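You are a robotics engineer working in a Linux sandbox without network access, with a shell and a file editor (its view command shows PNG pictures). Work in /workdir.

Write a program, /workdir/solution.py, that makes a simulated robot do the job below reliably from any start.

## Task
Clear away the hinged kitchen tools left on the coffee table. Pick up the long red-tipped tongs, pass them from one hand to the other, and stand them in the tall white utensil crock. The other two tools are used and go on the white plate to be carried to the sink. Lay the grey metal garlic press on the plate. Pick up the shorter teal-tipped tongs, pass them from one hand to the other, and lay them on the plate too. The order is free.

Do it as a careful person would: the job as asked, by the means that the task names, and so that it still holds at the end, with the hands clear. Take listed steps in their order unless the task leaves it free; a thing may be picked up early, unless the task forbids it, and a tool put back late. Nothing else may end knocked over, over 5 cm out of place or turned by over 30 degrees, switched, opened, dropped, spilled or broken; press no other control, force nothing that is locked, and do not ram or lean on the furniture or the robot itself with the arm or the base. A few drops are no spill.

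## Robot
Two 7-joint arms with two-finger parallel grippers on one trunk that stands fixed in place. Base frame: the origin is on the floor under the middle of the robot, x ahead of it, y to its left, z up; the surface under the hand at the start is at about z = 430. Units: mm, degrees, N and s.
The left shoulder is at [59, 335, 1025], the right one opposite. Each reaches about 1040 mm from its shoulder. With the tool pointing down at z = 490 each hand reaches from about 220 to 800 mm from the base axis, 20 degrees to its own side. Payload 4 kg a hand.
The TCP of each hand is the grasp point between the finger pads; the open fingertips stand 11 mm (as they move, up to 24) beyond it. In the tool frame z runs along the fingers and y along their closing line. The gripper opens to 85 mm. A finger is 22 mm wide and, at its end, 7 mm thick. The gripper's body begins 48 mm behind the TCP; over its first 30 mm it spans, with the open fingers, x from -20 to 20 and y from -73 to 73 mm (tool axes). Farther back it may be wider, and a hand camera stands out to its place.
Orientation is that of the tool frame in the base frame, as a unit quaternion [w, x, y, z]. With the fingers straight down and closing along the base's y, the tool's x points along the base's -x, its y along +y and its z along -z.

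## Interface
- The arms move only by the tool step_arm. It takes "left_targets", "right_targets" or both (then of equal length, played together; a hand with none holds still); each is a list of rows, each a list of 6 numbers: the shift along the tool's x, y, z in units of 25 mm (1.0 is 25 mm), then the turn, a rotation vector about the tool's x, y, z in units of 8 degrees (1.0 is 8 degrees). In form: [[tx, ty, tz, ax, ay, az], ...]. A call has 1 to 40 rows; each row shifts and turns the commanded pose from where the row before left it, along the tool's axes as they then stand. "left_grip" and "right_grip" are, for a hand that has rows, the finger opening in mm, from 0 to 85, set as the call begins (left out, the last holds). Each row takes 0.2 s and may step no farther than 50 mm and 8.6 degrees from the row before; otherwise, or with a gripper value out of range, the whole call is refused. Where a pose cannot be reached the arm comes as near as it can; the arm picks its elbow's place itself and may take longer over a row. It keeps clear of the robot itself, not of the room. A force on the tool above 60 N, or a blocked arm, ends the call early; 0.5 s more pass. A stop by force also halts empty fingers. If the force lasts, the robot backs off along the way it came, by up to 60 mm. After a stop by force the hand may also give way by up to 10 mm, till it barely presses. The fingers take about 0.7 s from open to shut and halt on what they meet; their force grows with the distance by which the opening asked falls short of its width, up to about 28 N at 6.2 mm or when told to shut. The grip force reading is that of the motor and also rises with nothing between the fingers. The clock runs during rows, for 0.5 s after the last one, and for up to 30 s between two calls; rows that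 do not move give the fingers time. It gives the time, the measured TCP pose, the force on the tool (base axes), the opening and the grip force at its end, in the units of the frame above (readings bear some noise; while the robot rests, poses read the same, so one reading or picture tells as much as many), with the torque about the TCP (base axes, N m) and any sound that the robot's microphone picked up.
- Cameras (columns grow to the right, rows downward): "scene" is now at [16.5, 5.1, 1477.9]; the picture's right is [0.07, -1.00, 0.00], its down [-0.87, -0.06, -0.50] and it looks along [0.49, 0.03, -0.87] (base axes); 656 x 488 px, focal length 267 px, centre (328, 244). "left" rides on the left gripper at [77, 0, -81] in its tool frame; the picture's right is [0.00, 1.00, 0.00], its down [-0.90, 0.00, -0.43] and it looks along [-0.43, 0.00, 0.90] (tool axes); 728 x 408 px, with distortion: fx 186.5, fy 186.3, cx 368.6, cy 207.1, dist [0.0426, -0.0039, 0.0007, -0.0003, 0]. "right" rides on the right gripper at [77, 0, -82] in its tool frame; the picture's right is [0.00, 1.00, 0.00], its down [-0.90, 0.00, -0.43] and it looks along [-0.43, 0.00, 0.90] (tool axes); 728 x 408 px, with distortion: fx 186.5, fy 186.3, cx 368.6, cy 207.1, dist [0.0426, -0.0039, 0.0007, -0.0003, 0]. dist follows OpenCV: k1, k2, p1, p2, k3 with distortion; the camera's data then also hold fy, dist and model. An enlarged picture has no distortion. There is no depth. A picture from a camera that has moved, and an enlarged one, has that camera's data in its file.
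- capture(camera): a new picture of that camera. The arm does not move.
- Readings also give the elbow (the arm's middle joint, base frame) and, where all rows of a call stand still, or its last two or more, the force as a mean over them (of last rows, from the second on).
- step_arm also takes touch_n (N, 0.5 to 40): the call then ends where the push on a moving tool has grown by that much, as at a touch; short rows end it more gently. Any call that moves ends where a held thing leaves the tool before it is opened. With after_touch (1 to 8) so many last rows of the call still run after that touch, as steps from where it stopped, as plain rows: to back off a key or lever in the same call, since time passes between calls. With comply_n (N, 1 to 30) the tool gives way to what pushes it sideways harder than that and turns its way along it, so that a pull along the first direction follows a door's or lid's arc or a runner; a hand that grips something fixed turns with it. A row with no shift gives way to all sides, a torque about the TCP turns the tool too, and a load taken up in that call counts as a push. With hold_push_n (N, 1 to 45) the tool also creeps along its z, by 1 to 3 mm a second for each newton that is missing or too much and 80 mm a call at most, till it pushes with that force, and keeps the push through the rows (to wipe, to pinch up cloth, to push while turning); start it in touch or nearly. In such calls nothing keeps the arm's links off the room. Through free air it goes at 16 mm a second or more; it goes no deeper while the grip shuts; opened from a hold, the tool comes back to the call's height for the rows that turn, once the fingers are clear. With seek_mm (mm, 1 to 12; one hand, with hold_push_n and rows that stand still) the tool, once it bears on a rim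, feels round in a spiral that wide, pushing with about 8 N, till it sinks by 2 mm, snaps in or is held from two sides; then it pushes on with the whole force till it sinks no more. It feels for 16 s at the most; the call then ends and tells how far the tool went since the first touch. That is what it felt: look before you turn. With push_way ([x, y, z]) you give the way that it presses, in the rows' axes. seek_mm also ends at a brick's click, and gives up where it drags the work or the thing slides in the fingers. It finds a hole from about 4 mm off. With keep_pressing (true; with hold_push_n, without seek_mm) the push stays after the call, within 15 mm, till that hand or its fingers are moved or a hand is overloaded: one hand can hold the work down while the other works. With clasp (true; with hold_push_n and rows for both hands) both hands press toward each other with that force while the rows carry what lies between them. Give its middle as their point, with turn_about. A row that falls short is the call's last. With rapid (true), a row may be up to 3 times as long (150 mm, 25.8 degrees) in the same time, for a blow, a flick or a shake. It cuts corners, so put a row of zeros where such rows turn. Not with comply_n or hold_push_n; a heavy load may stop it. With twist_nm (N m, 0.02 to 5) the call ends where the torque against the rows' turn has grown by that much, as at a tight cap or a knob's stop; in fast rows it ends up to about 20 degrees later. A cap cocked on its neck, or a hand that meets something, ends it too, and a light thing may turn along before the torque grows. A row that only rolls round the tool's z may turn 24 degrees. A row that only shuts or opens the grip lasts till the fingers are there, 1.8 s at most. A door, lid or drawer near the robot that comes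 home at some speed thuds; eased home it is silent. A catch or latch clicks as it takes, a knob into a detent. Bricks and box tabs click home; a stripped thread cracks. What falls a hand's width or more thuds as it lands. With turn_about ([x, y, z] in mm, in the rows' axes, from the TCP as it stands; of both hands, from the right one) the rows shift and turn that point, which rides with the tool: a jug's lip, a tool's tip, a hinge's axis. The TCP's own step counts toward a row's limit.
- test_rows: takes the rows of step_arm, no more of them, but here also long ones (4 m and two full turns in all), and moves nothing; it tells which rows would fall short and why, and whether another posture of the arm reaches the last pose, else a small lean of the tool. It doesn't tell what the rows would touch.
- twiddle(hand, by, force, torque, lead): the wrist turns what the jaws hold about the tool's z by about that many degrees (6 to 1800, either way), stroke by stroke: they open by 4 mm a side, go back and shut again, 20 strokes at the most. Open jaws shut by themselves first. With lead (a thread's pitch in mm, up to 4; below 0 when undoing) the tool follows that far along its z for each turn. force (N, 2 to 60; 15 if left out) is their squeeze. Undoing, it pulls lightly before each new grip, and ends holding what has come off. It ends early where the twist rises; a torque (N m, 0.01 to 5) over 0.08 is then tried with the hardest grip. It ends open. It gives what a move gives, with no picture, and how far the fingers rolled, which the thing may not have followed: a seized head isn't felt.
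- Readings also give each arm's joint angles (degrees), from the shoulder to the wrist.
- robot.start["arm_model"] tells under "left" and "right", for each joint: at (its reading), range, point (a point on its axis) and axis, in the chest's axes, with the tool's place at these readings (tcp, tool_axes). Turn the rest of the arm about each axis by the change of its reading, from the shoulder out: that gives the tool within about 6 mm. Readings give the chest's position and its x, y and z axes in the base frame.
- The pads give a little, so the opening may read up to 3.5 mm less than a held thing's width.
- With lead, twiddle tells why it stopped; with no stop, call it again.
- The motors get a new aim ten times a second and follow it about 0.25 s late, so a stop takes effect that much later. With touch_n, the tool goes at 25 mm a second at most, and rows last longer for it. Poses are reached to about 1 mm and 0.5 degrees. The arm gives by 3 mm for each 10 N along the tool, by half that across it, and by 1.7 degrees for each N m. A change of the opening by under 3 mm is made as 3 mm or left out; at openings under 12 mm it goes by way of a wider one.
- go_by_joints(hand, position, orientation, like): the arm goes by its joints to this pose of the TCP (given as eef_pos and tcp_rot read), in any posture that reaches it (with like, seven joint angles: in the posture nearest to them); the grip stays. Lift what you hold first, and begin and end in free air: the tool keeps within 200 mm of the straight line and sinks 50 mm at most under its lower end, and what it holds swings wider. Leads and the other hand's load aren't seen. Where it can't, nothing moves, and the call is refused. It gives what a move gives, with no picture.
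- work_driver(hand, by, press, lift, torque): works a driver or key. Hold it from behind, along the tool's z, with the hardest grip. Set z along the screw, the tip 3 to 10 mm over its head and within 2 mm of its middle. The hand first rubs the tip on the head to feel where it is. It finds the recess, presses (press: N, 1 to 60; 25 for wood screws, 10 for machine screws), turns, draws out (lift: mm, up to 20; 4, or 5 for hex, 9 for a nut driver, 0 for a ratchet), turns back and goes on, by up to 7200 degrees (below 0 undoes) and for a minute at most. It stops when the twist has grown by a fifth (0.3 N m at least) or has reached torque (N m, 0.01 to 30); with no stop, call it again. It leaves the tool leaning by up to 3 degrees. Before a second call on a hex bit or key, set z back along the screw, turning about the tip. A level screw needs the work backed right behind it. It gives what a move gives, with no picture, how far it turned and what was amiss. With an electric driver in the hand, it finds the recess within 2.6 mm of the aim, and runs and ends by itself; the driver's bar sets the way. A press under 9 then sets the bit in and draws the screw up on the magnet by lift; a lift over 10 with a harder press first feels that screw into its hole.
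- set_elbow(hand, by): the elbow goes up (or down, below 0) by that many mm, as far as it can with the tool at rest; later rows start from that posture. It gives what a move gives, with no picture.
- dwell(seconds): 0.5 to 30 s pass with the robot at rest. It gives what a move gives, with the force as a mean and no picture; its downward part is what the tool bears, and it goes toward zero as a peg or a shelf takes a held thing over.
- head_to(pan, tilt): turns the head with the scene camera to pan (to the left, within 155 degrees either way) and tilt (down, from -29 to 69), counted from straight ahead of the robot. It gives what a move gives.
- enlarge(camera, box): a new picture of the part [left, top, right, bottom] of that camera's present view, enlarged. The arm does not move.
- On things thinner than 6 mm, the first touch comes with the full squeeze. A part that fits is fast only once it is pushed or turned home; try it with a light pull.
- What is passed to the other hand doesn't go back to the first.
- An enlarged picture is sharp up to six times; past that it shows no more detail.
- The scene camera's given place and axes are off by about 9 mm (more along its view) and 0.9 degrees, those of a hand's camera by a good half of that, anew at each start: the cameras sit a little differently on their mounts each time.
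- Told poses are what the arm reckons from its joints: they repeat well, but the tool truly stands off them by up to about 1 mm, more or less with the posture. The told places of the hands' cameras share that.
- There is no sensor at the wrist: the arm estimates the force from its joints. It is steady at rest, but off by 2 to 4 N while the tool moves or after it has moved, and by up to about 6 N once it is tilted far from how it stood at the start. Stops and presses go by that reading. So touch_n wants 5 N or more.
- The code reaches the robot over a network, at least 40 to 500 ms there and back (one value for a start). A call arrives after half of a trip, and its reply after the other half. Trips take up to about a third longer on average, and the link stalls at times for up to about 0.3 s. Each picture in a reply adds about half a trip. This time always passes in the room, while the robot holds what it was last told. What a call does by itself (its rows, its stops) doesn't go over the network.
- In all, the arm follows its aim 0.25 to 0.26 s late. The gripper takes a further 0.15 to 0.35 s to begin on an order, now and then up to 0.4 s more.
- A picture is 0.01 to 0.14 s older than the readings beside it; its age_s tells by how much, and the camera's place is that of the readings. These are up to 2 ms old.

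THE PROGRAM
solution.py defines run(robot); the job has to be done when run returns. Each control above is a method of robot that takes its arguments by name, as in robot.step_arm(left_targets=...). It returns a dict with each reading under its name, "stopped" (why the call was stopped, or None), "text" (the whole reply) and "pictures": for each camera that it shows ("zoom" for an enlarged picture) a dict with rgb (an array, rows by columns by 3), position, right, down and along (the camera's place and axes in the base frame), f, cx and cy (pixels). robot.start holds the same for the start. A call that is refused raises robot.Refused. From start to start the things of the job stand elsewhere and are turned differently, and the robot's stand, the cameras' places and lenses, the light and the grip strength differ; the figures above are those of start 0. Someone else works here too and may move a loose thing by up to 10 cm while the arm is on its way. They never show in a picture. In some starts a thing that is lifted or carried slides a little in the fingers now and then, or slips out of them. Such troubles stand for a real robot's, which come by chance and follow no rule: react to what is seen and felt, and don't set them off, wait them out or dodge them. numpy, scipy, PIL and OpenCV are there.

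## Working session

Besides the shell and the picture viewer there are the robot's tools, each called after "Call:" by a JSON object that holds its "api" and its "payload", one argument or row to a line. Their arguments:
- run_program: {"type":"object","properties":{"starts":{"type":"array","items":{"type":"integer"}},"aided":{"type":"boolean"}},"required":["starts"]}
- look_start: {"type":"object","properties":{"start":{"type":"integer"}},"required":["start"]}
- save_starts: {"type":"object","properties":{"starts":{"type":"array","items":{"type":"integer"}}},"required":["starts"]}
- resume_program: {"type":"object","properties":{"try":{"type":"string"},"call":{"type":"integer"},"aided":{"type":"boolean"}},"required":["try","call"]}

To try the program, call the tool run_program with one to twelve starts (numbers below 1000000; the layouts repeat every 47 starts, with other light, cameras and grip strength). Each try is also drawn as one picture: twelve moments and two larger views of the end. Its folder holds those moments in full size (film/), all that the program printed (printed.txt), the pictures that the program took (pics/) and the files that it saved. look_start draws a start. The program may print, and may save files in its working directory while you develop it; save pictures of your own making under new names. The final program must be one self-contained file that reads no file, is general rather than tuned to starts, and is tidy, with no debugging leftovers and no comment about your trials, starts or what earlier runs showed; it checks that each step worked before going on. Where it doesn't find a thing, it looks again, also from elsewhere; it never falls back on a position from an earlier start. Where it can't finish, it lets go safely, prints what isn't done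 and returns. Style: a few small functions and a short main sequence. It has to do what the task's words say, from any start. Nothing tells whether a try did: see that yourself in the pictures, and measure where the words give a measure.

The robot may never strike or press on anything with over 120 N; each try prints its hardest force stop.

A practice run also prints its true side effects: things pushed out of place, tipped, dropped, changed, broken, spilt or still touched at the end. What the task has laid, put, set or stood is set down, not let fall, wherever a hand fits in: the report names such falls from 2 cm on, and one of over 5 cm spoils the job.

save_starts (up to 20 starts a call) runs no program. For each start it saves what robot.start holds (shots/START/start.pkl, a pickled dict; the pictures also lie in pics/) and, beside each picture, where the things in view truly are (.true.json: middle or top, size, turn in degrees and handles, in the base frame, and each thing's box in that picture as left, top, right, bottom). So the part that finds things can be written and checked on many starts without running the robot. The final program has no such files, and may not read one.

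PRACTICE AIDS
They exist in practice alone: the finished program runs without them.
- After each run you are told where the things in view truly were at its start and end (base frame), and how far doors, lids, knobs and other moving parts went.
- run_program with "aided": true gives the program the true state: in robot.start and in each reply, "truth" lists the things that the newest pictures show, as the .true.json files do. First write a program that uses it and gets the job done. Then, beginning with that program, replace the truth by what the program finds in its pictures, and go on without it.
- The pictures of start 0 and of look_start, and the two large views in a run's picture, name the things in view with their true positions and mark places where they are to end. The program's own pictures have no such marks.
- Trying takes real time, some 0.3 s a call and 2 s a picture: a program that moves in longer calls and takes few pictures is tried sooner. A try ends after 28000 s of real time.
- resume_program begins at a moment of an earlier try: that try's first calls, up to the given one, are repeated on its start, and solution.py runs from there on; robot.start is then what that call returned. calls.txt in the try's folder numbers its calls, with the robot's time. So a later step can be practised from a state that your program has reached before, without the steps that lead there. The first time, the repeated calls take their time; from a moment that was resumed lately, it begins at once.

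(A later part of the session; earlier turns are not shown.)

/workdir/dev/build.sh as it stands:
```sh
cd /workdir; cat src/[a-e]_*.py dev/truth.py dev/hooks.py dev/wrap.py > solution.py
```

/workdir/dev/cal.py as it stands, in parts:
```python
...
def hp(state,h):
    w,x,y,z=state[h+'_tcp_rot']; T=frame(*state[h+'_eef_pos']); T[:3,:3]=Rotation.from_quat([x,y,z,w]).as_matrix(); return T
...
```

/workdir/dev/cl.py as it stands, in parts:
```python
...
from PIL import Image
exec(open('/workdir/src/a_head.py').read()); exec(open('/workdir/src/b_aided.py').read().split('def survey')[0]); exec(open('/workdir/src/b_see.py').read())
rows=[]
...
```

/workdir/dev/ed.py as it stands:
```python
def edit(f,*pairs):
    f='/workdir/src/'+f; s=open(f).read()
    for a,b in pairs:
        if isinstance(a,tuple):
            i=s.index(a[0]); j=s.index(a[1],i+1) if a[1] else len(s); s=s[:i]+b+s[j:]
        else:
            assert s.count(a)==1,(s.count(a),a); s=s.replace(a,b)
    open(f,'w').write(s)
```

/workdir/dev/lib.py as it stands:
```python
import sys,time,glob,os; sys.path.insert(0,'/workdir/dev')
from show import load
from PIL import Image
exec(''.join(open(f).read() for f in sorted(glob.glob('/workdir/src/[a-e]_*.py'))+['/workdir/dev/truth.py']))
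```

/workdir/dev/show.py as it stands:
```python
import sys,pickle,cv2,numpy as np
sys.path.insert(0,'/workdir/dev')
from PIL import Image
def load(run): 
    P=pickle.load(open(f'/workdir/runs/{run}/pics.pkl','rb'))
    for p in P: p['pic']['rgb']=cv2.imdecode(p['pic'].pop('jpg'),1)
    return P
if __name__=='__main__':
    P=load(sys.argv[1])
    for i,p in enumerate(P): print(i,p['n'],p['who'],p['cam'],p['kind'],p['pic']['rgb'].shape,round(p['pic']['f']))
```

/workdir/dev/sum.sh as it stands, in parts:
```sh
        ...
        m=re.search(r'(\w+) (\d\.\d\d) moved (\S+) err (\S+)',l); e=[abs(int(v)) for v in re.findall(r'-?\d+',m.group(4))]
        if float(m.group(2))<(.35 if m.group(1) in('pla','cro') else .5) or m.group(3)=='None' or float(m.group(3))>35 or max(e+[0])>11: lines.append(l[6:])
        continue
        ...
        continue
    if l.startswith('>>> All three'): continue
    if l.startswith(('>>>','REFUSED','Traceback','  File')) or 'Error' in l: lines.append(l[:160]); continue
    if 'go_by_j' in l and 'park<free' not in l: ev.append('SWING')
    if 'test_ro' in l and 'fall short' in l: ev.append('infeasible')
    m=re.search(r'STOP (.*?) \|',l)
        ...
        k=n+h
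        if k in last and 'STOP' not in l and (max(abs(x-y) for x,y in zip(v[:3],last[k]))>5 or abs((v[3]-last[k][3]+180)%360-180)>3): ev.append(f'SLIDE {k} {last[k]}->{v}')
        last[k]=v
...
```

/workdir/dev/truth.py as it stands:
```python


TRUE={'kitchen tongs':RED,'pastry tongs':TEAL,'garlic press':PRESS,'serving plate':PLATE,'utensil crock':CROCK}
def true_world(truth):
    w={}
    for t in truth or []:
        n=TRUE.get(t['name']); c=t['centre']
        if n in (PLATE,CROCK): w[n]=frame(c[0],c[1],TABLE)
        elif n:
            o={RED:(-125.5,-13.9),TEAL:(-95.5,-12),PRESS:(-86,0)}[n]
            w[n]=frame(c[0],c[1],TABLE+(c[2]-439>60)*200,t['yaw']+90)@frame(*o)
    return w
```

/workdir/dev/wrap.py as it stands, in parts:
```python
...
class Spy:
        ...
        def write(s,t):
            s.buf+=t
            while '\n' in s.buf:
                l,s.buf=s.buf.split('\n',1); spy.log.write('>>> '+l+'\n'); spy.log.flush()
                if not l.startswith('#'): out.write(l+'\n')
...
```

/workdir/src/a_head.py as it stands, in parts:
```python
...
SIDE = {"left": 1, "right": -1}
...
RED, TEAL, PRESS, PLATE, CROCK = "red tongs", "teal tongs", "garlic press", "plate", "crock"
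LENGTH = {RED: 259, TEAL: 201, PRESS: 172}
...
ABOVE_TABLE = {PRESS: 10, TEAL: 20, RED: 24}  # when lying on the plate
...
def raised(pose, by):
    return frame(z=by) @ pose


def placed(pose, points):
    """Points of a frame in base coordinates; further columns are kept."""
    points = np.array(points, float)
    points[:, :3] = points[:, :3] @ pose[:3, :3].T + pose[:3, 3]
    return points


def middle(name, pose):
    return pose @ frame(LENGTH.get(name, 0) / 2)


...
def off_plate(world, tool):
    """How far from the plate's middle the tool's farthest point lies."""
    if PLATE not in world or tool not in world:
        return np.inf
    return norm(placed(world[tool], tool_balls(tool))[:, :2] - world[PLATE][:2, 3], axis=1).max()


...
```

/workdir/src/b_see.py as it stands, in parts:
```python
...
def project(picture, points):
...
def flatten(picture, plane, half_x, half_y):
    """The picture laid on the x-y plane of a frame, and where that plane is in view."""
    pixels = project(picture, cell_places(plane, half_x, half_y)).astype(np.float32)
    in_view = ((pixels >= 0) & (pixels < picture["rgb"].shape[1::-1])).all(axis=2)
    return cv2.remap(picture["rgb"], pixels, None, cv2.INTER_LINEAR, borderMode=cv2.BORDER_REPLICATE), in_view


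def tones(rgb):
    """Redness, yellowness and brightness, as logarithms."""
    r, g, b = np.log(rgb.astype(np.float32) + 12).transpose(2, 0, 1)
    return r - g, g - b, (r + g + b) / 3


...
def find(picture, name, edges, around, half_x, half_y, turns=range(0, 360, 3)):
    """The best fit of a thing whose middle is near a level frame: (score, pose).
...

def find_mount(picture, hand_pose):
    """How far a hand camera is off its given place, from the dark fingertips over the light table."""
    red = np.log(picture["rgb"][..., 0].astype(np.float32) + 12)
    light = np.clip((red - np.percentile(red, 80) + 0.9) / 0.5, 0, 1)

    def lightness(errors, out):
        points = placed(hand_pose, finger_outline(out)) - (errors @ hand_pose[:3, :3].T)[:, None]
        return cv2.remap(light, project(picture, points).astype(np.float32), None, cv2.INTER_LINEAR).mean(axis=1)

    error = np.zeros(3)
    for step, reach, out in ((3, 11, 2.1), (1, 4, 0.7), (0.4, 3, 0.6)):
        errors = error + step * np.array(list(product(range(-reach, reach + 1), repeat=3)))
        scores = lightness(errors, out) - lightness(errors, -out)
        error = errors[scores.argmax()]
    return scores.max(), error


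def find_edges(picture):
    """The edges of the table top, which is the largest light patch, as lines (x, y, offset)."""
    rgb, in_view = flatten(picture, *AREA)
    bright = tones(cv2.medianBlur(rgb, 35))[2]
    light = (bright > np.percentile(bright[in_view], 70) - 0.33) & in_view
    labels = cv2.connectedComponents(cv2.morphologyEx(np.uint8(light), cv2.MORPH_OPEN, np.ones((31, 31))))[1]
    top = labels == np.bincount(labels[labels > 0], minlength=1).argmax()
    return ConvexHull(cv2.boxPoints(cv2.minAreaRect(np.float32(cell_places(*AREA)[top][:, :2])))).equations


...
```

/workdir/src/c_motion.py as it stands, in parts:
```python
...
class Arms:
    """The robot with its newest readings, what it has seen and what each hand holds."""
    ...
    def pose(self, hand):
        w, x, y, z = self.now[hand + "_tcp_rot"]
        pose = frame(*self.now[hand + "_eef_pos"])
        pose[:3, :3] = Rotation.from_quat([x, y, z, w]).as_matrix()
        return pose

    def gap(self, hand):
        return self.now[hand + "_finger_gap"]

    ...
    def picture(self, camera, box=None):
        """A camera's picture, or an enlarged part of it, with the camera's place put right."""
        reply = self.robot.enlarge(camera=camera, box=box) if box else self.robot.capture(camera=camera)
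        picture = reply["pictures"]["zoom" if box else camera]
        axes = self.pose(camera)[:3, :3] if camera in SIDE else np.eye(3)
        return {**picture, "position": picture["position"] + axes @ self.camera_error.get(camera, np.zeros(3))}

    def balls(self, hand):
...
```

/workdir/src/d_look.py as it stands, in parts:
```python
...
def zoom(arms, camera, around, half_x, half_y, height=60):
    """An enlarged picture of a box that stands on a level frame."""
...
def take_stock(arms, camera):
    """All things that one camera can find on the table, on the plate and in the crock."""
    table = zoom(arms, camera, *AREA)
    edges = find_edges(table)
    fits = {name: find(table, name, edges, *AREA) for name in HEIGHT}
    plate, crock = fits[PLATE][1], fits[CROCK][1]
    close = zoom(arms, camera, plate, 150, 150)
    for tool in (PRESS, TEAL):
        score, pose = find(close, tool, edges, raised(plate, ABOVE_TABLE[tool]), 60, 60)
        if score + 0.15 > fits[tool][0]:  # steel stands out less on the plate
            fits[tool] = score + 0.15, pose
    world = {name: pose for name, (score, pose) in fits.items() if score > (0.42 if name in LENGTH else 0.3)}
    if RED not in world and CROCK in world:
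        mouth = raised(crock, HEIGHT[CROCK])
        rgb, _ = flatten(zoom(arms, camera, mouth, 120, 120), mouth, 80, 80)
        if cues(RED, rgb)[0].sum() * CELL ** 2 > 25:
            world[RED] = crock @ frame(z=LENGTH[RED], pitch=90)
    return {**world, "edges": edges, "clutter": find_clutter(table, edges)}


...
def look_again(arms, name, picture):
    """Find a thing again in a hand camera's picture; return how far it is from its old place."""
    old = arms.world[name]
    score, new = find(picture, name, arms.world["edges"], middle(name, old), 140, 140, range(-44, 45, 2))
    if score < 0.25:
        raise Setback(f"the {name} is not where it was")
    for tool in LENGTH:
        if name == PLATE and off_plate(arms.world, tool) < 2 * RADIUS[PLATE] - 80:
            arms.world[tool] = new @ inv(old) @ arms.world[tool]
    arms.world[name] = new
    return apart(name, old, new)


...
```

View /workdir/dev/m.png

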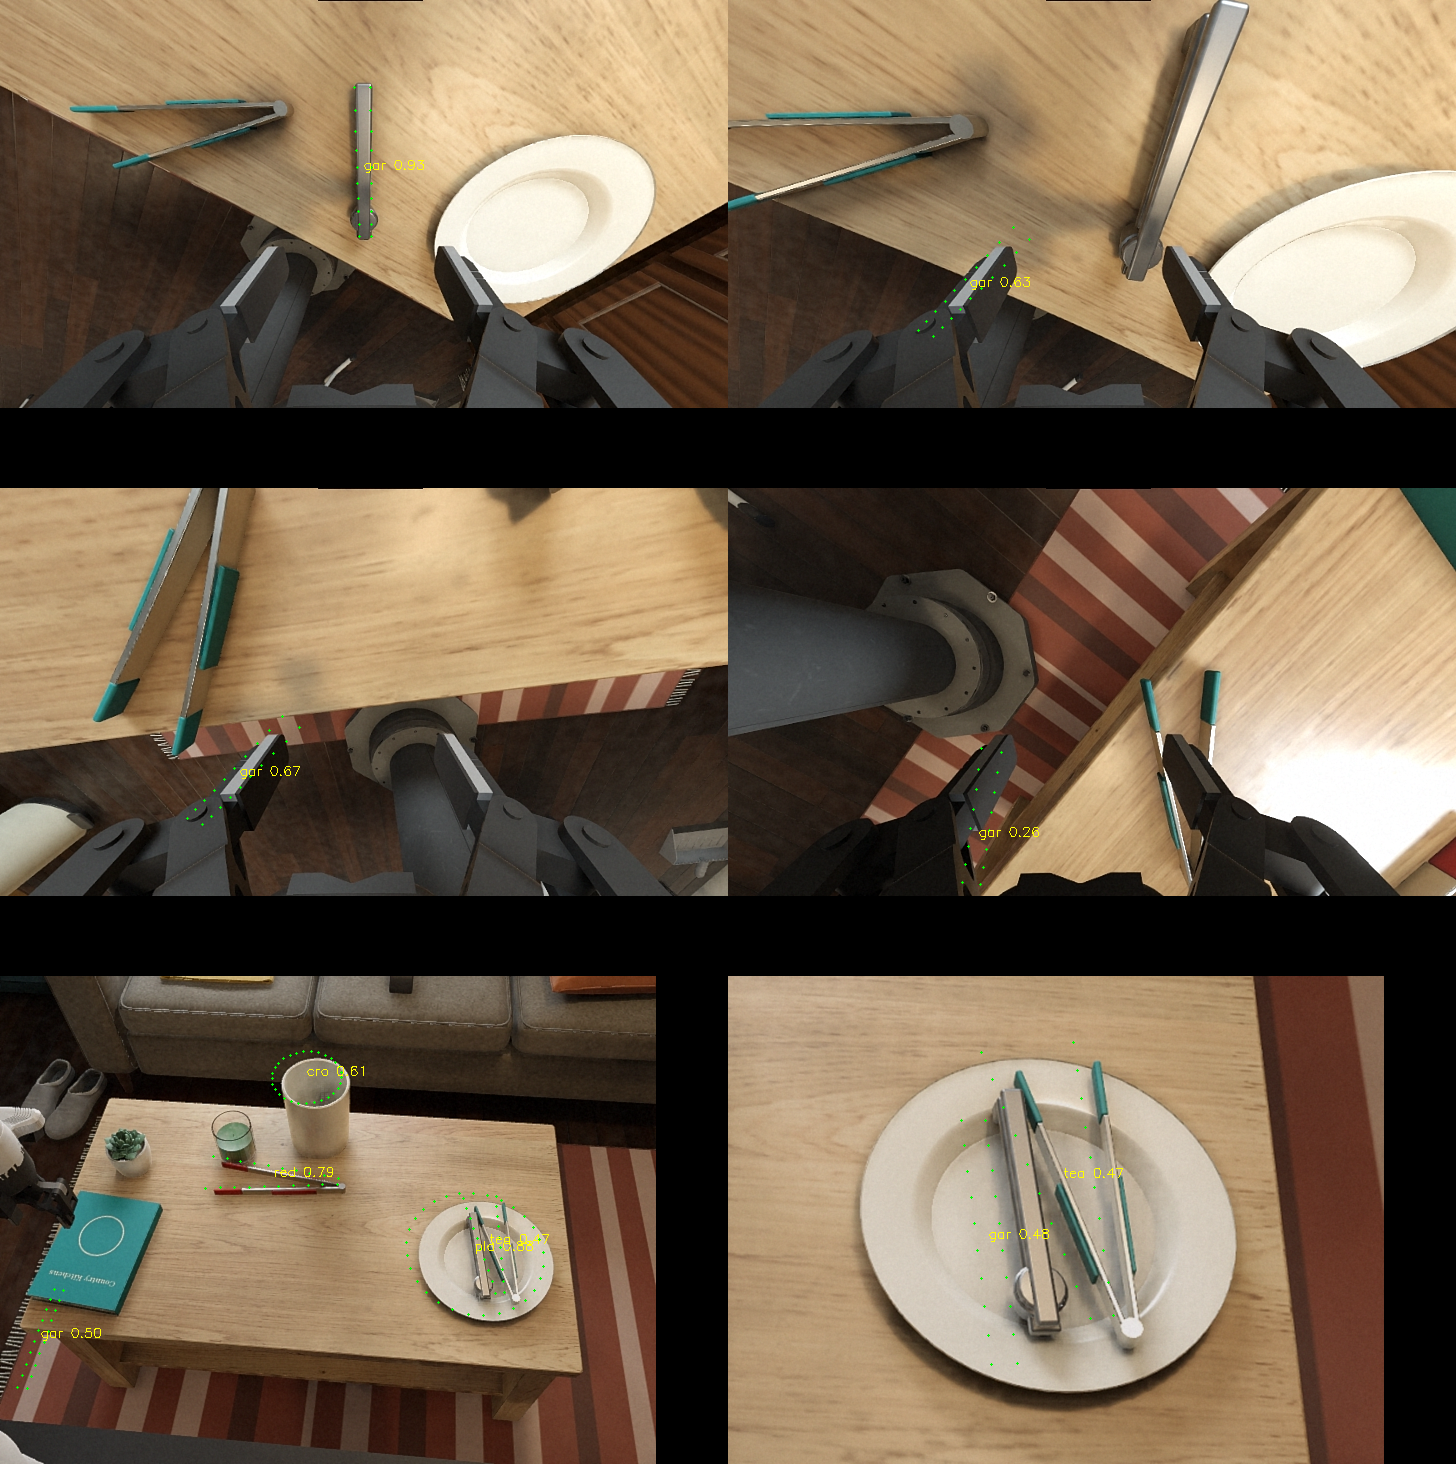

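```bash
cd /workdir && python3 - <<'P'
import sys; sys.path.insert(0,'dev')
from ed import edit
edit('b_see.py',
('''    in_view = ((pixels >= 0) & (pixels < picture["rgb"].shape[1::-1])).all(axis=2)
''','''    in_view = cv2.remap(picture["clear"], pixels, None, cv2.INTER_NEAREST) > 0
'''),
('''def tones(rgb):''','''def hide_fingers(picture, hand_pose, opening):
    """Mark a hand's own fingers as blind spots in its camera's picture."""
    for side in (1, -1):
        box = placed(hand_pose, list(product((-14, 14), side * (opening / 2 + np.array([-2, 15])), (-45, 14))))
        cv2.fillConvexPoly(picture["clear"], cv2.convexHull(np.int32(project(picture, box))), 0)


def tones(rgb):'''))
edit('c_motion.py',
('''        picture = reply["pictures"]["zoom" if box else camera]
        axes = self.pose(camera)[:3, :3] if camera in SIDE else np.eye(3)
        return {**picture, "position": picture["position"] + axes @ self.camera_error.get(camera, np.zeros(3))}
''','''        picture = dict(reply["pictures"]["zoom" if box else camera])
        mount = self.pose(camera) if camera in SIDE else np.eye(4)
        picture["position"] = picture["position"] + mount[:3, :3] @ self.camera_error.get(camera, np.zeros(3))
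        picture["clear"] = np.ones(picture["rgb"].shape[:2], np.uint8)
        if camera in SIDE:
            hide_fingers(picture, mount, self.gap(camera))
        return picture
'''))
edit('d_look.py',
('''    if score < 0.25:
''','''    if score < 0.32 or norm((middle(name, new) - middle(name, old))[:2, 3]) > 150:
'''))
# dev: log the corrected picture
s=open('dev/hooks.py').read()
s+='''_pic=Arms.picture
def _picture(self,*a):
    p=_pic(self,*a); SPY.pics[-1]['raw']=SPY.pics[-1]['pic']['position']; SPY.pics[-1]['pic']['position']=p['position']; SPY.pics[-1]['pic']['clearpng']=cv2.imencode('.png',p['clear'])[1]; return p
Arms.picture=_picture
'''
open('dev/hooks.py','w').write(s)
s=open('dev/show.py').read()
s=s.replace("p['pic']['rgb']=cv2.imdecode(p['pic'].pop('jpg'),1)","p['pic']['rgb']=cv2.imdecode(p['pic'].pop('jpg'),1); p['pic']['clear']=cv2.imdecode(p['pic']['clearpng'],0) if 'clearpng' in p['pic'] else np.ones(p['pic']['rgb'].shape[:2],np.uint8)")
open('dev/show.py','w').write(s)
P
sh dev/build.sh
cat > dev/margins.py <<'P'
import sys; sys.path.insert(0,'dev')
exec(open('/workdir/dev/lib.py').read())
import pickle
R={}
for pre in sys.argv[1:]:
  for d in sorted(glob.glob(f'runs/{pre}*')):
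    run=os.path.basename(d); P=pickle.load(open(d+'/pics.pkl','rb')); W={}
    for i,p in enumerate(P):
        if p['truth']: W.update(true_world(p['truth']))
        if 'take_stock' not in p['who'] or p['cam']!='scene': continue
        for m in p.get('match',[]):
            name,sc,T=m[0],*m[-1]
            if name not in W: continue
            close=m[3]<100; onplate=off_plate(W,name)<170 if name in LENGTH else False
            ok=norm((T-middle(name,W[name]))[:2,3])<60 and W[name][2,3]<500
            R.setdefault((name,'close' if close else 'table','onplate' if onplate else 'elsewhere','hit' if ok else 'false'),[]).append((round(sc,2),run[:3]+'_'+run[9:],i))
for k in sorted(R):
    v=sorted(R[k]); print(*k,len(v),'med',v[len(v)//2][0],[f'{a} {b}:{c}' for a,b,c in (v[:4] if k[3]=='hit' else v[::-1][:4])])
P
python3 dev/margins.py 012 013
```

```text
crock table elsewhere hit 136 med 0.55 ['0.49 013_13:93', '0.5 013_13:53', '0.5 013_16:34', '0.51 012_15:44']
garlic press close elsewhere false 29 med 0.07 ['0.24 013_11:23', '0.24 013_11:17', '0.21 012_8:3', '0.2 013_11:9']
garlic press close onplate false 3 med 0.54 ['0.55 013_13:63', '0.54 013_13:38', '0.51 013_13:55']
garlic press close onplate hit 104 med 0.71 ['0.48 013_11:38', '0.48 013_11:47', '0.52 012_7:32', '0.52 012_7:41']
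garlic press table elsewhere hit 29 med 0.9 ['0.84 012_7:1', '0.84 013_7:5', '0.85 012_0:1', '0.85 013_0:7']
garlic press table onplate false 2 med 0.5 ['0.5 013_11:45', '0.5 013_11:36']
garlic press table onplate hit 105 med 0.69 ['0.51 012_7:39', '0.51 013_13:61', '0.52 012_7:30', '0.53 013_13:14']
plate table elsewhere hit 136 med 0.84 ['0.73 013_13:45', '0.73 013_13:53', '0.74 013_13:93', '0.75 013_13:36']
red tongs table elsewhere false 30 med 0.28 ['0.38 012_0:44', '0.38 012_0:36', '0.37 012_0:86', '0.37 012_0:78']
red tongs table elsewhere hit 106 med 0.83 ['0.66 012_21:1', '0.66 012_21:7', '0.66 012_21:20', '0.66 012_21:26']
teal tongs close elsewhere false 80 med 0.18 ['0.28 013_13:63', '0.23 013_17:16', '0.23 013_12:22', '0.22 012_8:10']
teal tongs close elsewhere hit 5 med 0.3 ['0.25 013_13:55', '0.29 013_13:71', '0.3 013_13:79', '0.32 013_13:87']
teal tongs close onplate false 1 med 0.24 ['0.24 013_13:32']
teal tongs close onplate hit 50 med 0.57 ['0.47 013_11:38', '0.47 013_11:47', '0.51 013_9:26', '0.52 013_9:35']
teal tongs table elsewhere hit 85 med 0.75 ['0.48 013_13:36', '0.49 013_13:45', '0.5 013_13:53', '0.54 013_13:61']
teal tongs table onplate hit 51 med 0.58 ['0.47 013_11:36', '0.47 013_11:45', '0.5 013_13:30', '0.52 012_4:16']
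```

```bash
cd /workdir && python3 - <<'P'
import sys; sys.path.insert(0,'dev')
from ed import edit
edit('d_look.py',
(('    plate, crock = fits','    if RED not in world'),'''    world = {name: pose for name, (score, pose) in fits.items() if score > (0.46 if name in LENGTH else 0.35)}
    plate, crock = fits[PLATE][1], fits[CROCK][1]
    close = zoom(arms, camera, plate, 150, 150)
    for tool in (PRESS, TEAL):
        score, pose = find(close, tool, edges, raised(plate, ABOVE_TABLE[tool]), 66, 66)
        if score > max(0.35, fits[tool][0] - 0.25):  # steel stands out less on the plate
            world[tool] = pose
'''))
P
sed -i "s/if l.startswith('>>> All three'): continue/if l.startswith('>>> All three') or l.startswith('>>> # MOUNT') and float(l.split()[3])>.7: continue/; s/if 'test_ro' in l and 'fall short' in l:/if 'test_ro' in l and 'fall short' in l and not l.startswith('  2 '):/; s/if k in last and 'STOP' not in l/if k in last and not (n=='gar' and p.split(',')[1].lstrip('-') not in '0 1 2 3'.split()) and 'STOP' not in l/; s/max(e+\[0\])>11/max(e+[0])>7/" dev/sum.sh; sh dev/build.sh
```

```text
(no output)
```

Call:
{"api": "run_program", "payload": {
  "starts": [13,11,7,19,20,22,23,24,26,27,28,29],
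  "aided": true
}}

```text
start 13: the program ran to its end; ended at 281 s after 137 calls; force stops 0; side effects: none; picture: runs/014_start13/film.png
truly, at the start (base frame, mm): kitchen tongs middle [565.0, 292.0, 439.0], turned 81.0 degrees; utensil crock middle [770.0, 143.0, 515.0], turned 109.0 degrees; garlic press middle [611.0, 2.0, 442.0], turned 90.0 degrees; serving plate middle [702.0, -218.0, 442.0], turned -128.0 degrees; pastry tongs middle [504.0, 138.0, 439.0], turned 85.0 degrees; garlic press lever middle [629.0, 2.0, 457.0], turned to -0.0 degrees (shut 0.0, open 150.0)
truly, at the end (base frame, mm): kitchen tongs middle [760.0, 115.0, 557.0], turned 133.0 degrees; utensil crock middle [770.0, 143.0, 515.0], turned 109.0 degrees; garlic press middle [709.0, -235.0, 451.0], turned 100.0 degrees; serving plate middle [702.0, -218.0, 442.0], turned -128.0 degrees; pastry tongs middle [689.0, -155.0, 462.0], turned -81.0 degrees; book Country Kitchens middle [590.0, 502.0, 442.0], turned 84.0 degrees; succulent middle [800.0, 492.0, 482.0], turned 0.0 degrees
truly, parts that move: garlic press lever turns from 0 (shut) to 150 (open) degrees: -0 at the start, -0 to -0 on the way, -0 at the end; kitchen tongs arm turns from 0 (shut) to 14 (open) degrees: -0 at the start, -0 to 13.5 on the way, -0 at the end; pastry tongs arm turns from 0 (shut) to 14 (open) degrees: -0 at the start, -0 to 13.5 on the way, -0 at the end
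All three tools are cleared away.

start 11: the program ran to its end; ended at 255 s after 143 calls; force stops 0; side effects: none; picture: runs/014_start11/film.png
truly, at the start (base frame, mm): kitchen tongs middle [707.0, 223.0, 439.0], turned -1.0 degrees; utensil crock middle [854.0, 158.0, 515.0], turned -146.0 degrees; garlic press middle [521.0, 42.0, 442.0], turned -55.0 degrees; serving plate middle [579.0, -186.0, 442.0], turned -81.0 degrees; pastry tongs middle [451.0, 207.0, 439.0], turned 45.0 degrees
truly, at the end (base frame, mm): kitchen tongs middle [842.0, 129.0, 558.0], turned 127.0 degrees; utensil crock middle [854.0, 158.0, 515.0], turned -146.0 degrees; garlic press middle [574.0, -163.0, 453.0], turned -74.0 degrees; serving plate middle [579.0, -186.0, 442.0], turned -81.0 degrees; pastry tongs middle [580.0, -203.0, 459.0], turned -73.0 degrees; book Country Kitchens middle [540.0, 548.0, 442.0], turned 84.0 degrees; succulent middle [750.0, 538.0, 482.0], turned 0.0 degrees; pastry tongs arm middle [590.0, -230.0, 460.0], turned to -0.0 degrees (shut 0.0, open 14.0); garlic press lever middle [556.0, -169.0, 466.0], turned to -0.0 degrees (shut 0.0, open 150.0)
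truly, parts that move: pastry tongs arm turns from 0 (shut) to 14 (open) degrees: -0 at the start, -0 to 13.5 on the way, -0 at the end; garlic press lever turns from 0 (shut) to 150 (open) degrees: -0 at the start, -0 to -0 on the way, -0 at the end; kitchen tongs arm turns from 0 (shut) to 14 (open) degrees: -0 at the start, -0 to 13.5 on the way, -0 at the end
All three tools are cleared away.

start 7: the program ran to its end; ended at 267 s after 154 calls; force stops 0; side effects: none; picture: runs/014_start7/film.png
truly, at the start (base frame, mm): kitchen tongs middle [705.0, 168.0, 439.0], turned 0.0 degrees; utensil crock middle [878.0, 30.0, 515.0], turned 34.0 degrees; garlic press middle [556.0, -202.0, 442.0], turned 52.0 degrees; serving plate middle [791.0, -234.0, 442.0], turned -98.0 degrees; pastry tongs middle [630.0, 224.0, 439.0], turned -5.0 degrees; garlic press lever middle [570.0, -213.0, 457.0], turned to -0.0 degrees (shut 0.0, open 150.0)
truly, at the end (base frame, mm): kitchen tongs middle [858.0, 7.0, 557.0], turned 111.0 degrees; utensil crock middle [878.0, 30.0, 515.0], turned 34.0 degrees; garlic press middle [789.0, -211.0, 453.0], turned -82.0 degrees; serving plate middle [791.0, -234.0, 442.0], turned -98.0 degrees; pastry tongs middle [796.0, -249.0, 459.0], turned -82.0 degrees; book Country Kitchens middle [640.0, 453.0, 442.0], turned 84.0 degrees
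truly, parts that move: garlic press lever turns from 0 (shut) to 150 (open) degrees: -0 at the start, -0 to -0 on the way, -0 at the end; kitchen tongs arm turns from 0 (shut) to 14 (open) degrees: -0 at the start, -0 to 13.5 on the way, -0 at the end; pastry tongs arm turns from 0 (shut) to 14 (open) degrees: -0 at the start, -0 to 13.5 on the way, -0 at the end
All three tools are cleared away.

start 19: the program ran to its end; ended at 236 s after 135 calls; force stops 0; side effects: none; picture: runs/014_start19/film.png
truly, at the start (base frame, mm): kitchen tongs middle [664.0, 214.0, 439.0], turned -173.0 degrees; utensil crock middle [817.0, 109.0, 515.0], turned 1.0 degrees; garlic press middle [685.0, -30.0, 442.0], turned 78.0 degrees; serving plate middle [621.0, -219.0, 442.0], turned 7.0 degrees; pastry tongs middle [523.0, 124.0, 439.0], turned -18.0 degrees; garlic press lever middle [703.0, -34.0, 457.0], turned to -0.0 degrees (shut 0.0, open 150.0)
truly, at the end (base frame, mm): kitchen tongs middle [807.0, 79.0, 558.0], turned 130.0 degrees; utensil crock middle [817.0, 109.0, 515.0], turned 1.0 degrees; garlic press middle [628.0, -236.0, 451.0], turned 101.0 degrees; serving plate middle [621.0, -219.0, 442.0], turned 7.0 degrees; pastry tongs middle [607.0, -154.0, 462.0], turned -79.0 degrees; book Country Kitchens middle [590.0, 468.0, 442.0], turned 84.0 degrees; garlic press lever middle [647.0, -232.0, 465.0], turned to -0.0 degrees (shut 0.0, open 150.0); succulent middle [800.0, 458.0, 482.0], turned 0.0 degrees
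truly, parts that move: garlic press lever turns from 0 (shut) to 150 (open) degrees: -0 at the start, -0 to -0 on the way, -0 at the end; pastry tongs arm turns from 0 (shut) to 14 (open) degrees: -0 at the start, -0 to 13.5 on the way, -0 at the end; kitchen tongs arm turns from 0 (shut) to 14 (open) degrees: -0 at the start, -0 to 13.5 on the way, -0 at the end
All three tools are cleared away.

start 20: the program ran to its end; ended at 269 s after 145 calls; force stops 0; side effects: none; picture: runs/014_start20/film.png
truly, at the start (base frame, mm): kitchen tongs middle [665.0, 265.0, 439.0], turned -177.0 degrees; utensil crock middle [911.0, 33.0, 515.0], turned 120.0 degrees; garlic press middle [489.0, 110.0, 437.0], turned 115.0 degrees; serving plate middle [560.0, -147.0, 442.0], turned 127.0 degrees; pastry tongs middle [496.0, 290.0, 439.0], turned -44.0 degrees; book Country Kitchens middle [562.0, 560.0, 442.0], turned 84.0 degrees; pastry tongs arm middle [517.0, 272.0, 439.0], turned to -0.0 degrees (shut 0.0, open 14.0); kitchen tongs arm middle [630.0, 262.0, 439.0], turned to -0.0 degrees (shut 0.0, open 14.0); succulent middle [772.0, 550.0, 482.0], turned 0.0 degrees
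truly, at the end (base frame, mm): kitchen tongs middle [890.0, 13.0, 557.0], turned 107.0 degrees; utensil crock middle [911.0, 33.0, 515.0], turned 120.0 degrees; garlic press middle [566.0, -164.0, 452.0], turned 111.0 degrees; serving plate middle [560.0, -147.0, 442.0], turned 127.0 degrees; pastry tongs middle [530.0, -86.0, 463.0], turned -68.0 degrees; book Country Kitchens middle [562.0, 560.0, 442.0], turned 84.0 degrees; succulent middle [772.0, 550.0, 482.0], turned 0.0 degrees
truly, parts that move: pastry tongs arm turns from 0 (shut) to 14 (open) degrees: -0 at the start, -0 to 13.5 on the way, -0 at the end; kitchen tongs arm turns from 0 (shut) to 14 (open) degrees: -0 at the start, -0 to 13.5 on the way, -0 at the end; garlic press lever turns from 0 (shut) to 150 (open) degrees: -0 at the start, -0 to -0 on the way, -0 at the end
All three tools are cleared away.

start 22: the program ran to its end; ended at 273 s after 136 calls; force stops 0; side effects: none; picture: runs/014_start22/film.png
truly, at the start (base frame, mm): kitchen tongs middle [594.0, 311.0, 439.0], turned -174.0 degrees; utensil crock middle [763.0, 191.0, 515.0], turned -155.0 degrees; garlic press middle [561.0, 60.0, 442.0], turned 90.0 degrees; serving plate middle [657.0, -179.0, 442.0], turned 18.0 degrees; pastry tongs middle [490.0, 286.0, 439.0], turned -8.0 degrees
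truly, at the end (base frame, mm): kitchen tongs middle [752.0, 163.0, 557.0], turned 128.0 degrees; utensil crock middle [763.0, 191.0, 515.0], turned -155.0 degrees; garlic press middle [664.0, -197.0, 452.0], turned 105.0 degrees; serving plate middle [657.0, -179.0, 442.0], turned 18.0 degrees; pastry tongs middle [646.0, -132.0, 461.0], turned -83.0 degrees; book Country Kitchens middle [540.0, 560.0, 442.0], turned 84.0 degrees; succulent middle [750.0, 550.0, 482.0], turned 0.0 degrees
truly, parts that move: kitchen tongs arm turns from 0 (shut) to 14 (open) degrees: -0 at the start, -0 to 13.5 on the way, -0 at the end; pastry tongs arm turns from 0 (shut) to 14 (open) degrees: -0 at the start, -0 to 13.5 on the way, -0 at the end; garlic press lever turns from 0 (shut) to 150 (open) degrees: -0 at the start, -0 to 0.1 on the way, -0 at the end
All three tools are cleared away.

start 23: the program ran to its end; ended at 239 s after 147 calls; force stops 0; side effects: none; picture: runs/014_start23/film.png
truly, at the start (base frame, mm): kitchen tongs middle [649.0, 238.0, 439.0], turned -1.0 degrees; utensil crock middle [825.0, 126.0, 515.0], turned 153.0 degrees; garlic press middle [511.0, 60.0, 442.0], turned 90.0 degrees; serving plate middle [661.0, -169.0, 442.0], turned 109.0 degrees; pastry tongs middle [416.0, 283.0, 439.0], turned -11.0 degrees
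truly, at the end (base frame, mm): kitchen tongs middle [812.0, 99.0, 558.0], turned 127.0 degrees; utensil crock middle [825.0, 126.0, 515.0], turned 153.0 degrees; garlic press middle [671.0, -187.0, 452.0], turned 105.0 degrees; serving plate middle [661.0, -169.0, 442.0], turned 108.0 degrees; pastry tongs middle [644.0, -104.0, 462.0], turned -75.0 degrees; book Country Kitchens middle [490.0, 560.0, 442.0], turned 84.0 degrees; succulent middle [700.0, 550.0, 482.0], turned 0.0 degrees; jar candle middle [750.0, 340.0, 475.0], turned 0.0 degrees
truly, parts that move: pastry tongs arm turns from 0 (shut) to 14 (open) degrees: -0 at the start, -0 to 13.5 on the way, -0 at the end; garlic press lever turns from 0 (shut) to 150 (open) degrees: -0 at the start, -0 to -0 on the way, -0 at the end; kitchen tongs arm turns from 0 (shut) to 14 (open) degrees: -0 at the start, -0 to 13.5 on the way, -0 at the end
All three tools are cleared away.

start 24: the program ran to its end; ended at 262 s after 135 calls; force stops 0; side effects: none; picture: runs/014_start24/film.png
truly, at the start (base frame, mm): kitchen tongs middle [629.0, 201.0, 439.0], turned -169.0 degrees; utensil crock middle [896.0, -30.0, 515.0], turned 92.0 degrees; garlic press middle [486.0, 25.0, 442.0], turned -127.0 degrees; serving plate middle [601.0, -225.0, 442.0], turned 82.0 degrees; pastry tongs middle [469.0, 230.0, 439.0], turned -14.0 degrees; garlic press lever middle [472.0, 35.0, 457.0], turned to -0.0 degrees (shut 0.0, open 150.0)
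truly, at the end (base frame, mm): kitchen tongs middle [875.0, -52.0, 557.0], turned 109.0 degrees; utensil crock middle [896.0, -30.0, 515.0], turned 92.0 degrees; garlic press middle [596.0, -201.0, 453.0], turned -80.0 degrees; serving plate middle [601.0, -225.0, 442.0], turned 82.0 degrees; pastry tongs middle [597.0, -242.0, 459.0], turned -78.0 degrees; book Country Kitchens middle [551.0, 510.0, 442.0], turned 84.0 degrees; pastry tongs arm middle [605.0, -269.0, 460.0], turned to -0.0 degrees (shut 0.0, open 14.0); succulent middle [761.0, 500.0, 482.0], turned 0.0 degrees; garlic press lever middle [578.0, -205.0, 465.0], turned to -0.0 degrees (shut 0.0, open 150.0)
truly, parts that move: garlic press lever turns from 0 (shut) to 150 (open) degrees: -0 at the start, -0 to -0 on the way, -0 at the end; pastry tongs arm turns from 0 (shut) to 14 (open) degrees: -0 at the start, -0 to 13.5 on the way, -0 at the end; kitchen tongs arm turns from 0 (shut) to 14 (open) degrees: -0 at the start, -0 to 13.5 on the way, -0 at the end
All three tools are cleared away.

start 26: the program ran to its end; ended at 250 s after 137 calls; force stops 0; side effects: none; picture: runs/014_start26/film.png
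truly, at the start (base frame, mm): kitchen tongs middle [609.0, 174.0, 439.0], turned -18.0 degrees; utensil crock middle [913.0, -55.0, 515.0], turned -14.0 degrees; garlic press middle [590.0, 10.0, 442.0], turned 90.0 degrees; serving plate middle [643.0, -208.0, 442.0], turned -142.0 degrees; pastry tongs middle [498.0, 206.0, 439.0], turned 0.0 degrees
truly, at the end (base frame, mm): kitchen tongs middle [898.0, -82.0, 557.0], turned 119.0 degrees; utensil crock middle [913.0, -55.0, 515.0], turned -14.0 degrees; garlic press middle [650.0, -228.0, 452.0], turned 102.0 degrees; serving plate middle [643.0, -208.0, 442.0], turned -142.0 degrees; pastry tongs middle [623.0, -143.0, 463.0], turned -77.0 degrees; book Country Kitchens middle [569.0, 510.0, 442.0], turned 84.0 degrees; succulent middle [779.0, 500.0, 482.0], turned 0.0 degrees; garlic press lever middle [668.0, -223.0, 465.0], turned to -0.0 degrees (shut 0.0, open 150.0)
truly, parts that move: pastry tongs arm turns from 0 (shut) to 14 (open) degrees: -0 at the start, -0 to 13.5 on the way, -0 at the end; garlic press lever turns from 0 (shut) to 150 (open) degrees: -0 at the start, -0 to 0.2 on the way, -0 at the end; kitchen tongs arm turns from 0 (shut) to 14 (open) degrees: -0 at the start, -0 to 13.5 on the way, -0 at the end
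All three tools are cleared away.

start 27: the program ran to its end; ended at 220 s after 137 calls; force stops 0; side effects: none; picture: runs/014_start27/film.png
truly, at the start (base frame, mm): kitchen tongs middle [636.0, 265.0, 439.0], turned 172.0 degrees; utensil crock middle [940.0, 32.0, 515.0], turned 7.0 degrees; garlic press middle [638.0, 12.0, 442.0], turned -18.0 degrees; serving plate middle [694.0, -236.0, 442.0], turned 9.0 degrees; pastry tongs middle [509.0, 242.0, 439.0], turned 6.0 degrees
truly, at the end (base frame, mm): kitchen tongs middle [921.0, 9.0, 557.0], turned 114.0 degrees; utensil crock middle [940.0, 32.0, 515.0], turned 7.0 degrees; garlic press middle [690.0, -215.0, 452.0], turned -81.0 degrees; serving plate middle [694.0, -236.0, 442.0], turned 9.0 degrees; pastry tongs middle [695.0, -252.0, 459.0], turned -80.0 degrees; book Country Kitchens middle [599.0, 510.0, 442.0], turned 84.0 degrees; pastry tongs arm middle [702.0, -280.0, 460.0], turned to -0.0 degrees (shut 0.0, open 14.0); succulent middle [809.0, 500.0, 482.0], turned 0.0 degrees; garlic press lever middle [671.0, -219.0, 465.0], turned to -0.0 degrees (shut 0.0, open 150.0)
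truly, parts that move: pastry tongs arm turns from 0 (shut) to 14 (open) degrees: -0 at the start, -0 to 13.5 on the way, -0 at the end; kitchen tongs arm turns from 0 (shut) to 14 (open) degrees: -0 at the start, -0 to 13.5 on the way, -0 at the end; garlic press lever turns from 0 (shut) to 150 (open) degrees: -0 at the start, -0 to -0 on the way, -0 at the end
All three tools are cleared away.

start 28: the program ran to its end; ended at 235 s after 143 calls; force stops 0; side effects: none; picture: runs/014_start28/film.png
truly, at the start (base frame, mm): kitchen tongs middle [633.0, 254.0, 439.0], turned -28.0 degrees; utensil crock middle [814.0, 94.0, 515.0], turned -110.0 degrees; garlic press middle [630.0, 17.0, 442.0], turned -49.0 degrees; serving plate middle [541.0, -223.0, 442.0], turned -108.0 degrees; pastry tongs middle [471.0, 175.0, 439.0], turned -157.0 degrees
truly, at the end (base frame, mm): kitchen tongs middle [792.0, 74.0, 557.0], turned 104.0 degrees; utensil crock middle [814.0, 94.0, 515.0], turned -110.0 degrees; garlic press middle [535.0, -203.0, 452.0], turned -77.0 degrees; serving plate middle [541.0, -223.0, 442.0], turned -109.0 degrees; pastry tongs middle [545.0, -240.0, 459.0], turned -77.0 degrees; book Country Kitchens middle [584.0, 510.0, 442.0], turned 84.0 degrees; pastry tongs arm middle [554.0, -267.0, 460.0], turned to -0.0 degrees (shut 0.0, open 14.0); garlic press lever middle [516.0, -208.0, 465.0], turned to -0.0 degrees (shut 0.0, open 150.0); succulent middle [794.0, 500.0, 482.0], turned 0.0 degrees
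truly, parts that move: kitchen tongs arm turns from 0 (shut) to 14 (open) degrees: -0 at the start, -0 to 13.5 on the way, -0 at the end; pastry tongs arm turns from 0 (shut) to 14 (open) degrees: -0 at the start, -0 to 13.5 on the way, -0 at the end; garlic press lever turns from 0 (shut) to 150 (open) degrees: -0 at the start, -0 to -0 on the way, -0 at the end
All three tools are cleared away.

start 29: the program ran to its end; ended at 313 s after 159 calls; force stops 0; side effects: none; picture: runs/014_start29/film.png
truly, at the start (base frame, mm): kitchen tongs middle [732.0, 175.0, 439.0], turned 0.0 degrees; utensil crock middle [880.0, 31.0, 515.0], turned -51.0 degrees; garlic press middle [666.0, -38.0, 442.0], turned 101.0 degrees; serving plate middle [634.0, -271.0, 442.0], turned 92.0 degrees; pastry tongs middle [549.0, 149.0, 439.0], turned 172.0 degrees; garlic press lever middle [684.0, -34.0, 457.0], turned to -0.0 degrees (shut 0.0, open 150.0)
truly, at the end (base frame, mm): kitchen tongs middle [862.0, 6.0, 557.0], turned 113.0 degrees; utensil crock middle [880.0, 31.0, 515.0], turned -51.0 degrees; garlic press middle [637.0, -293.0, 452.0], turned 96.0 degrees; serving plate middle [634.0, -271.0, 442.0], turned 92.0 degrees; pastry tongs middle [628.0, -208.0, 462.0], turned -85.0 degrees; book Country Kitchens middle [667.0, 460.0, 442.0], turned 84.0 degrees; garlic press lever middle [656.0, -291.0, 465.0], turned to -0.0 degrees (shut 0.0, open 150.0); pastry tongs arm middle [633.0, -236.0, 459.0], turned to -0.0 degrees (shut 0.0, open 14.0)
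truly, parts that move: garlic press lever turns from 0 (shut) to 150 (open) degrees: -0 at the start, -0 to 0.1 on the way, -0 at the end; pastry tongs arm turns from 0 (shut) to 14 (open) degrees: -0 at the start, -0 to 13.5 on the way, -0 at the end; kitchen tongs arm turns from 0 (shut) to 14 (open) degrees: -0 at the start, -0 to 13.5 on the way, -0 at the end
All three tools are cleared away.
```

```bash
cd /workdir && sh dev/sum.sh 014 | cut -c1-170
```

```text
== 014_start11
   >>> # MOUNT 0.63 [ 1.2 -3.4 -6.6]
   >>> # MOUNT 0.62 [ 0.8 -3.4 -6.8]
   >>> # MOUNT 0.64 [ 1.6 -4.  -7.4]
   >>> # MOUNT 0.67 [-3.4  3.6  5.8]
   61 follow<try_route<travel<pass_over SLIDE pasl [-127, 0, 18, 0]->[-116, -1, 72, -23]
   LOAD 0.72 slid 53 hinge [-118.    0.   71.] a-24
   STOCK scene 0.77 0.52 0.55 0.89 0.62 0.57 0.50 | red -7,-1,1 tea -4,13,1 gar -40,15,176 pla -5,14 cro -16,6 | tall [[784, 32
   104 follow<try_route<travel<pass_over SLIDE kitl [-152, 6, 25, -2]->[-150, 2, 37, -6]
   108 follow<pass_over<clear_away SLIDE kitl [-151, 2, 37, -6]->[-149, 2, 45, -9]
== 014_start13
   >>> # MOUNT 0.66 [ 3.6  2.4 -1. ]
   >>> # MOUNT 0.66 [ 4.6 -4.6  0.4]
== 014_start19
   >>> # MOUNT 0.70 [ 6.4  1.  -2. ]
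== 014_start20
   >>> # MOUNT 0.64 [-3.   1.6  4.6]
   >>> # MOUNT 0.65 [-3.2  1.4  4.6]
   >>> # MOUNT 0.62 [-2.   0.6  0.6]
   >>> # MOUNT 0.62 [-2.4  1.4  0.8]
   >>> # MOUNT 0.62 [-2.   1.4 -0.4]
   43 follow<try_route<travel<lay SLIDE garr [77, 0, -2, 175]->[78, 0, 7, 178]
   108 follow<try_route<travel<pass_over SLIDE kitl [-128, 1, 17, 0]->[-127, -1, 25, -1]
== 014_start22
   64 swing<park<pass_over<clear_away SWING
== 014_start23
   >>> # MOUNT 0.60 [ 3.  -2.4 -4.4]
   >>> # MOUNT 0.59 [ 3.2 -2.  -4. ]
   >>> # MOUNT 0.59 [ 3.6 -2.4 -4.6]
   >>> # MOUNT 0.66 [-4.   1.  -3.4]
   31 follow<try_route<travel<approach MOVED[garlic press [511, 60, 442]->[522, -19, 442] y113 t0]
   AGAIN gar 0.68 moved 119 err 2,-1,1
== 014_start24
   >>> # MOUNT 0.68 [ 5.6 -1.4 -8. ]
== 014_start26
   >>> # MOUNT 0.68 [0.4 3.  6.6]
   49 follow<try_route<travel<approach MOVED[pastry tongs [498, 206, 439]->[532, 155, 439] y11 t1]
   50 _picture<approach<pick<clear_away MOVED[pastry tongs [532, 155, 439]->[543, 138, 439] y12 t1]
   AGAIN tea 0.67 moved 88 err -2,1,0
   AGAIN cro 0.51 moved 23 err 5,-11
== 014_start27
   >>> # MOUNT 0.65 [  6.4   2.6 -10. ]
   >>> # MOUNT 0.67 [  6.6   2.4 -10. ]
   >>> # MOUNT 0.66 [-2.6  1.4 -3.4]
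== 014_start28
   >>> # MOUNT 0.63 [ 6.6  2.6 -2.6]
   >>> # MOUNT 0.65 [ 6.   2.4 -3. ]
   >>> # MOUNT 0.62 [ 6.6  2.  -3.4]
   >>> # MOUNT 0.68 [-2.8  1.6  2.4]
   AGAIN tea 0.69 moved 8 err -3,9,3
   AGAIN tea 0.67 moved 2 err -4,8,3
   AGAIN cro 0.52 moved 18 err 1,13
   LOAD 0.57 slid 22 hinge [ 5. -0. 13.] a145
== 014_start29
   >>> # MOUNT 0.67 [ 8.  -0.6 -1.2]
   24 follow<try_route<travel<approach MOVED[garlic press [666, -38, 442]->[599, -10, 442] y96 t0]
   25 _picture<approach<pick<clear_away MOVED[garlic press [599, -10, 442]->[577, -3, 442] y95 t0]
   AGAIN gar 0.69 moved 99 err 2,3,-1
== 014_start7
   >>> # MOUNT 0.66 [ 11.2  -2.4 -11.6]
   AGAIN tea 0.49 moved 2 err -1,-3,-1
```

```bash
cd /workdir && cat > dev/cal3.py <<'P'
import sys; sys.path.insert(0,'dev')
from cal import hp
exec(open('dev/lib.py').read())
src=open('src/b_see.py').read(); src=src[src.index('def find_mount'):src.index('def find_edges')]
D={pre:[(os.path.basename(d),p) for d in sorted(glob.glob(f'runs/{pre}*')) for p in load(os.path.basename(d)) if p['who'].startswith('_picture<calib') or p['who'].startswith('calib')] for pre in('013','014')}
base=None
for a,b in((.9,.5),(.75,.4),(.6,.3),(.6,.45),(.5,.25),(.8,.7)):
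    exec(src.replace('+ 0.9) / 0.5',f'+ {a}) / {b}'))
    r={pre:[find_mount(p['pic'],hp(p['state'],p['cam'])) for _,p in D[pre][::(3 if pre=='013' else 1)]] for pre in D}
    e=np.array([x[1] for x in r['014']]); base=e if base is None else base
    print(a,b,'good',np.percentile([x[0] for x in r['014']],(0,10,50)).round(2),'bad max %.2f'%max(x[0] for x in r['013']),'shift',(e-base).mean(0).round(1),np.abs(e-base).max(0).round(1))
ims=[p['pic']['rgb'][170:350,220:520] for _,p in D['014'][::2]][:15]
Image.fromarray(np.vstack([np.hstack(ims[i:i+5]) for i in range(0,15,5)])).save('dev/m.png')
P
python3 dev/cal3.py
```

```text
0.9 0.5 good [0.59 0.62 0.66] bad max 0.54 shift [0. 0. 0.] [0. 0. 0.]
0.75 0.4 good [0.62 0.64 0.68] bad max 0.54 shift [ 0.1 -0.  -0.3] [0.4 0.4 1. ]
0.6 0.3 good [0.62 0.65 0.69] bad max 0.57 shift [ 0.3 -0.  -0.6] [0.6 0.4 1.4]
0.6 0.45 good [0.6  0.64 0.68] bad max 0.52 shift [ 0.4 -0.  -0.9] [0.8 0.4 2. ]
0.5 0.25 good [0.61 0.66 0.7 ] bad max 0.61 shift [ 0.4 -0.  -0.9] [1.  0.4 1.8]
0.8 0.7 good [0.58 0.61 0.66] bad max 0.48 shift [ 0.3 -0.  -0.6] [0.8 0.4 1.4]
```

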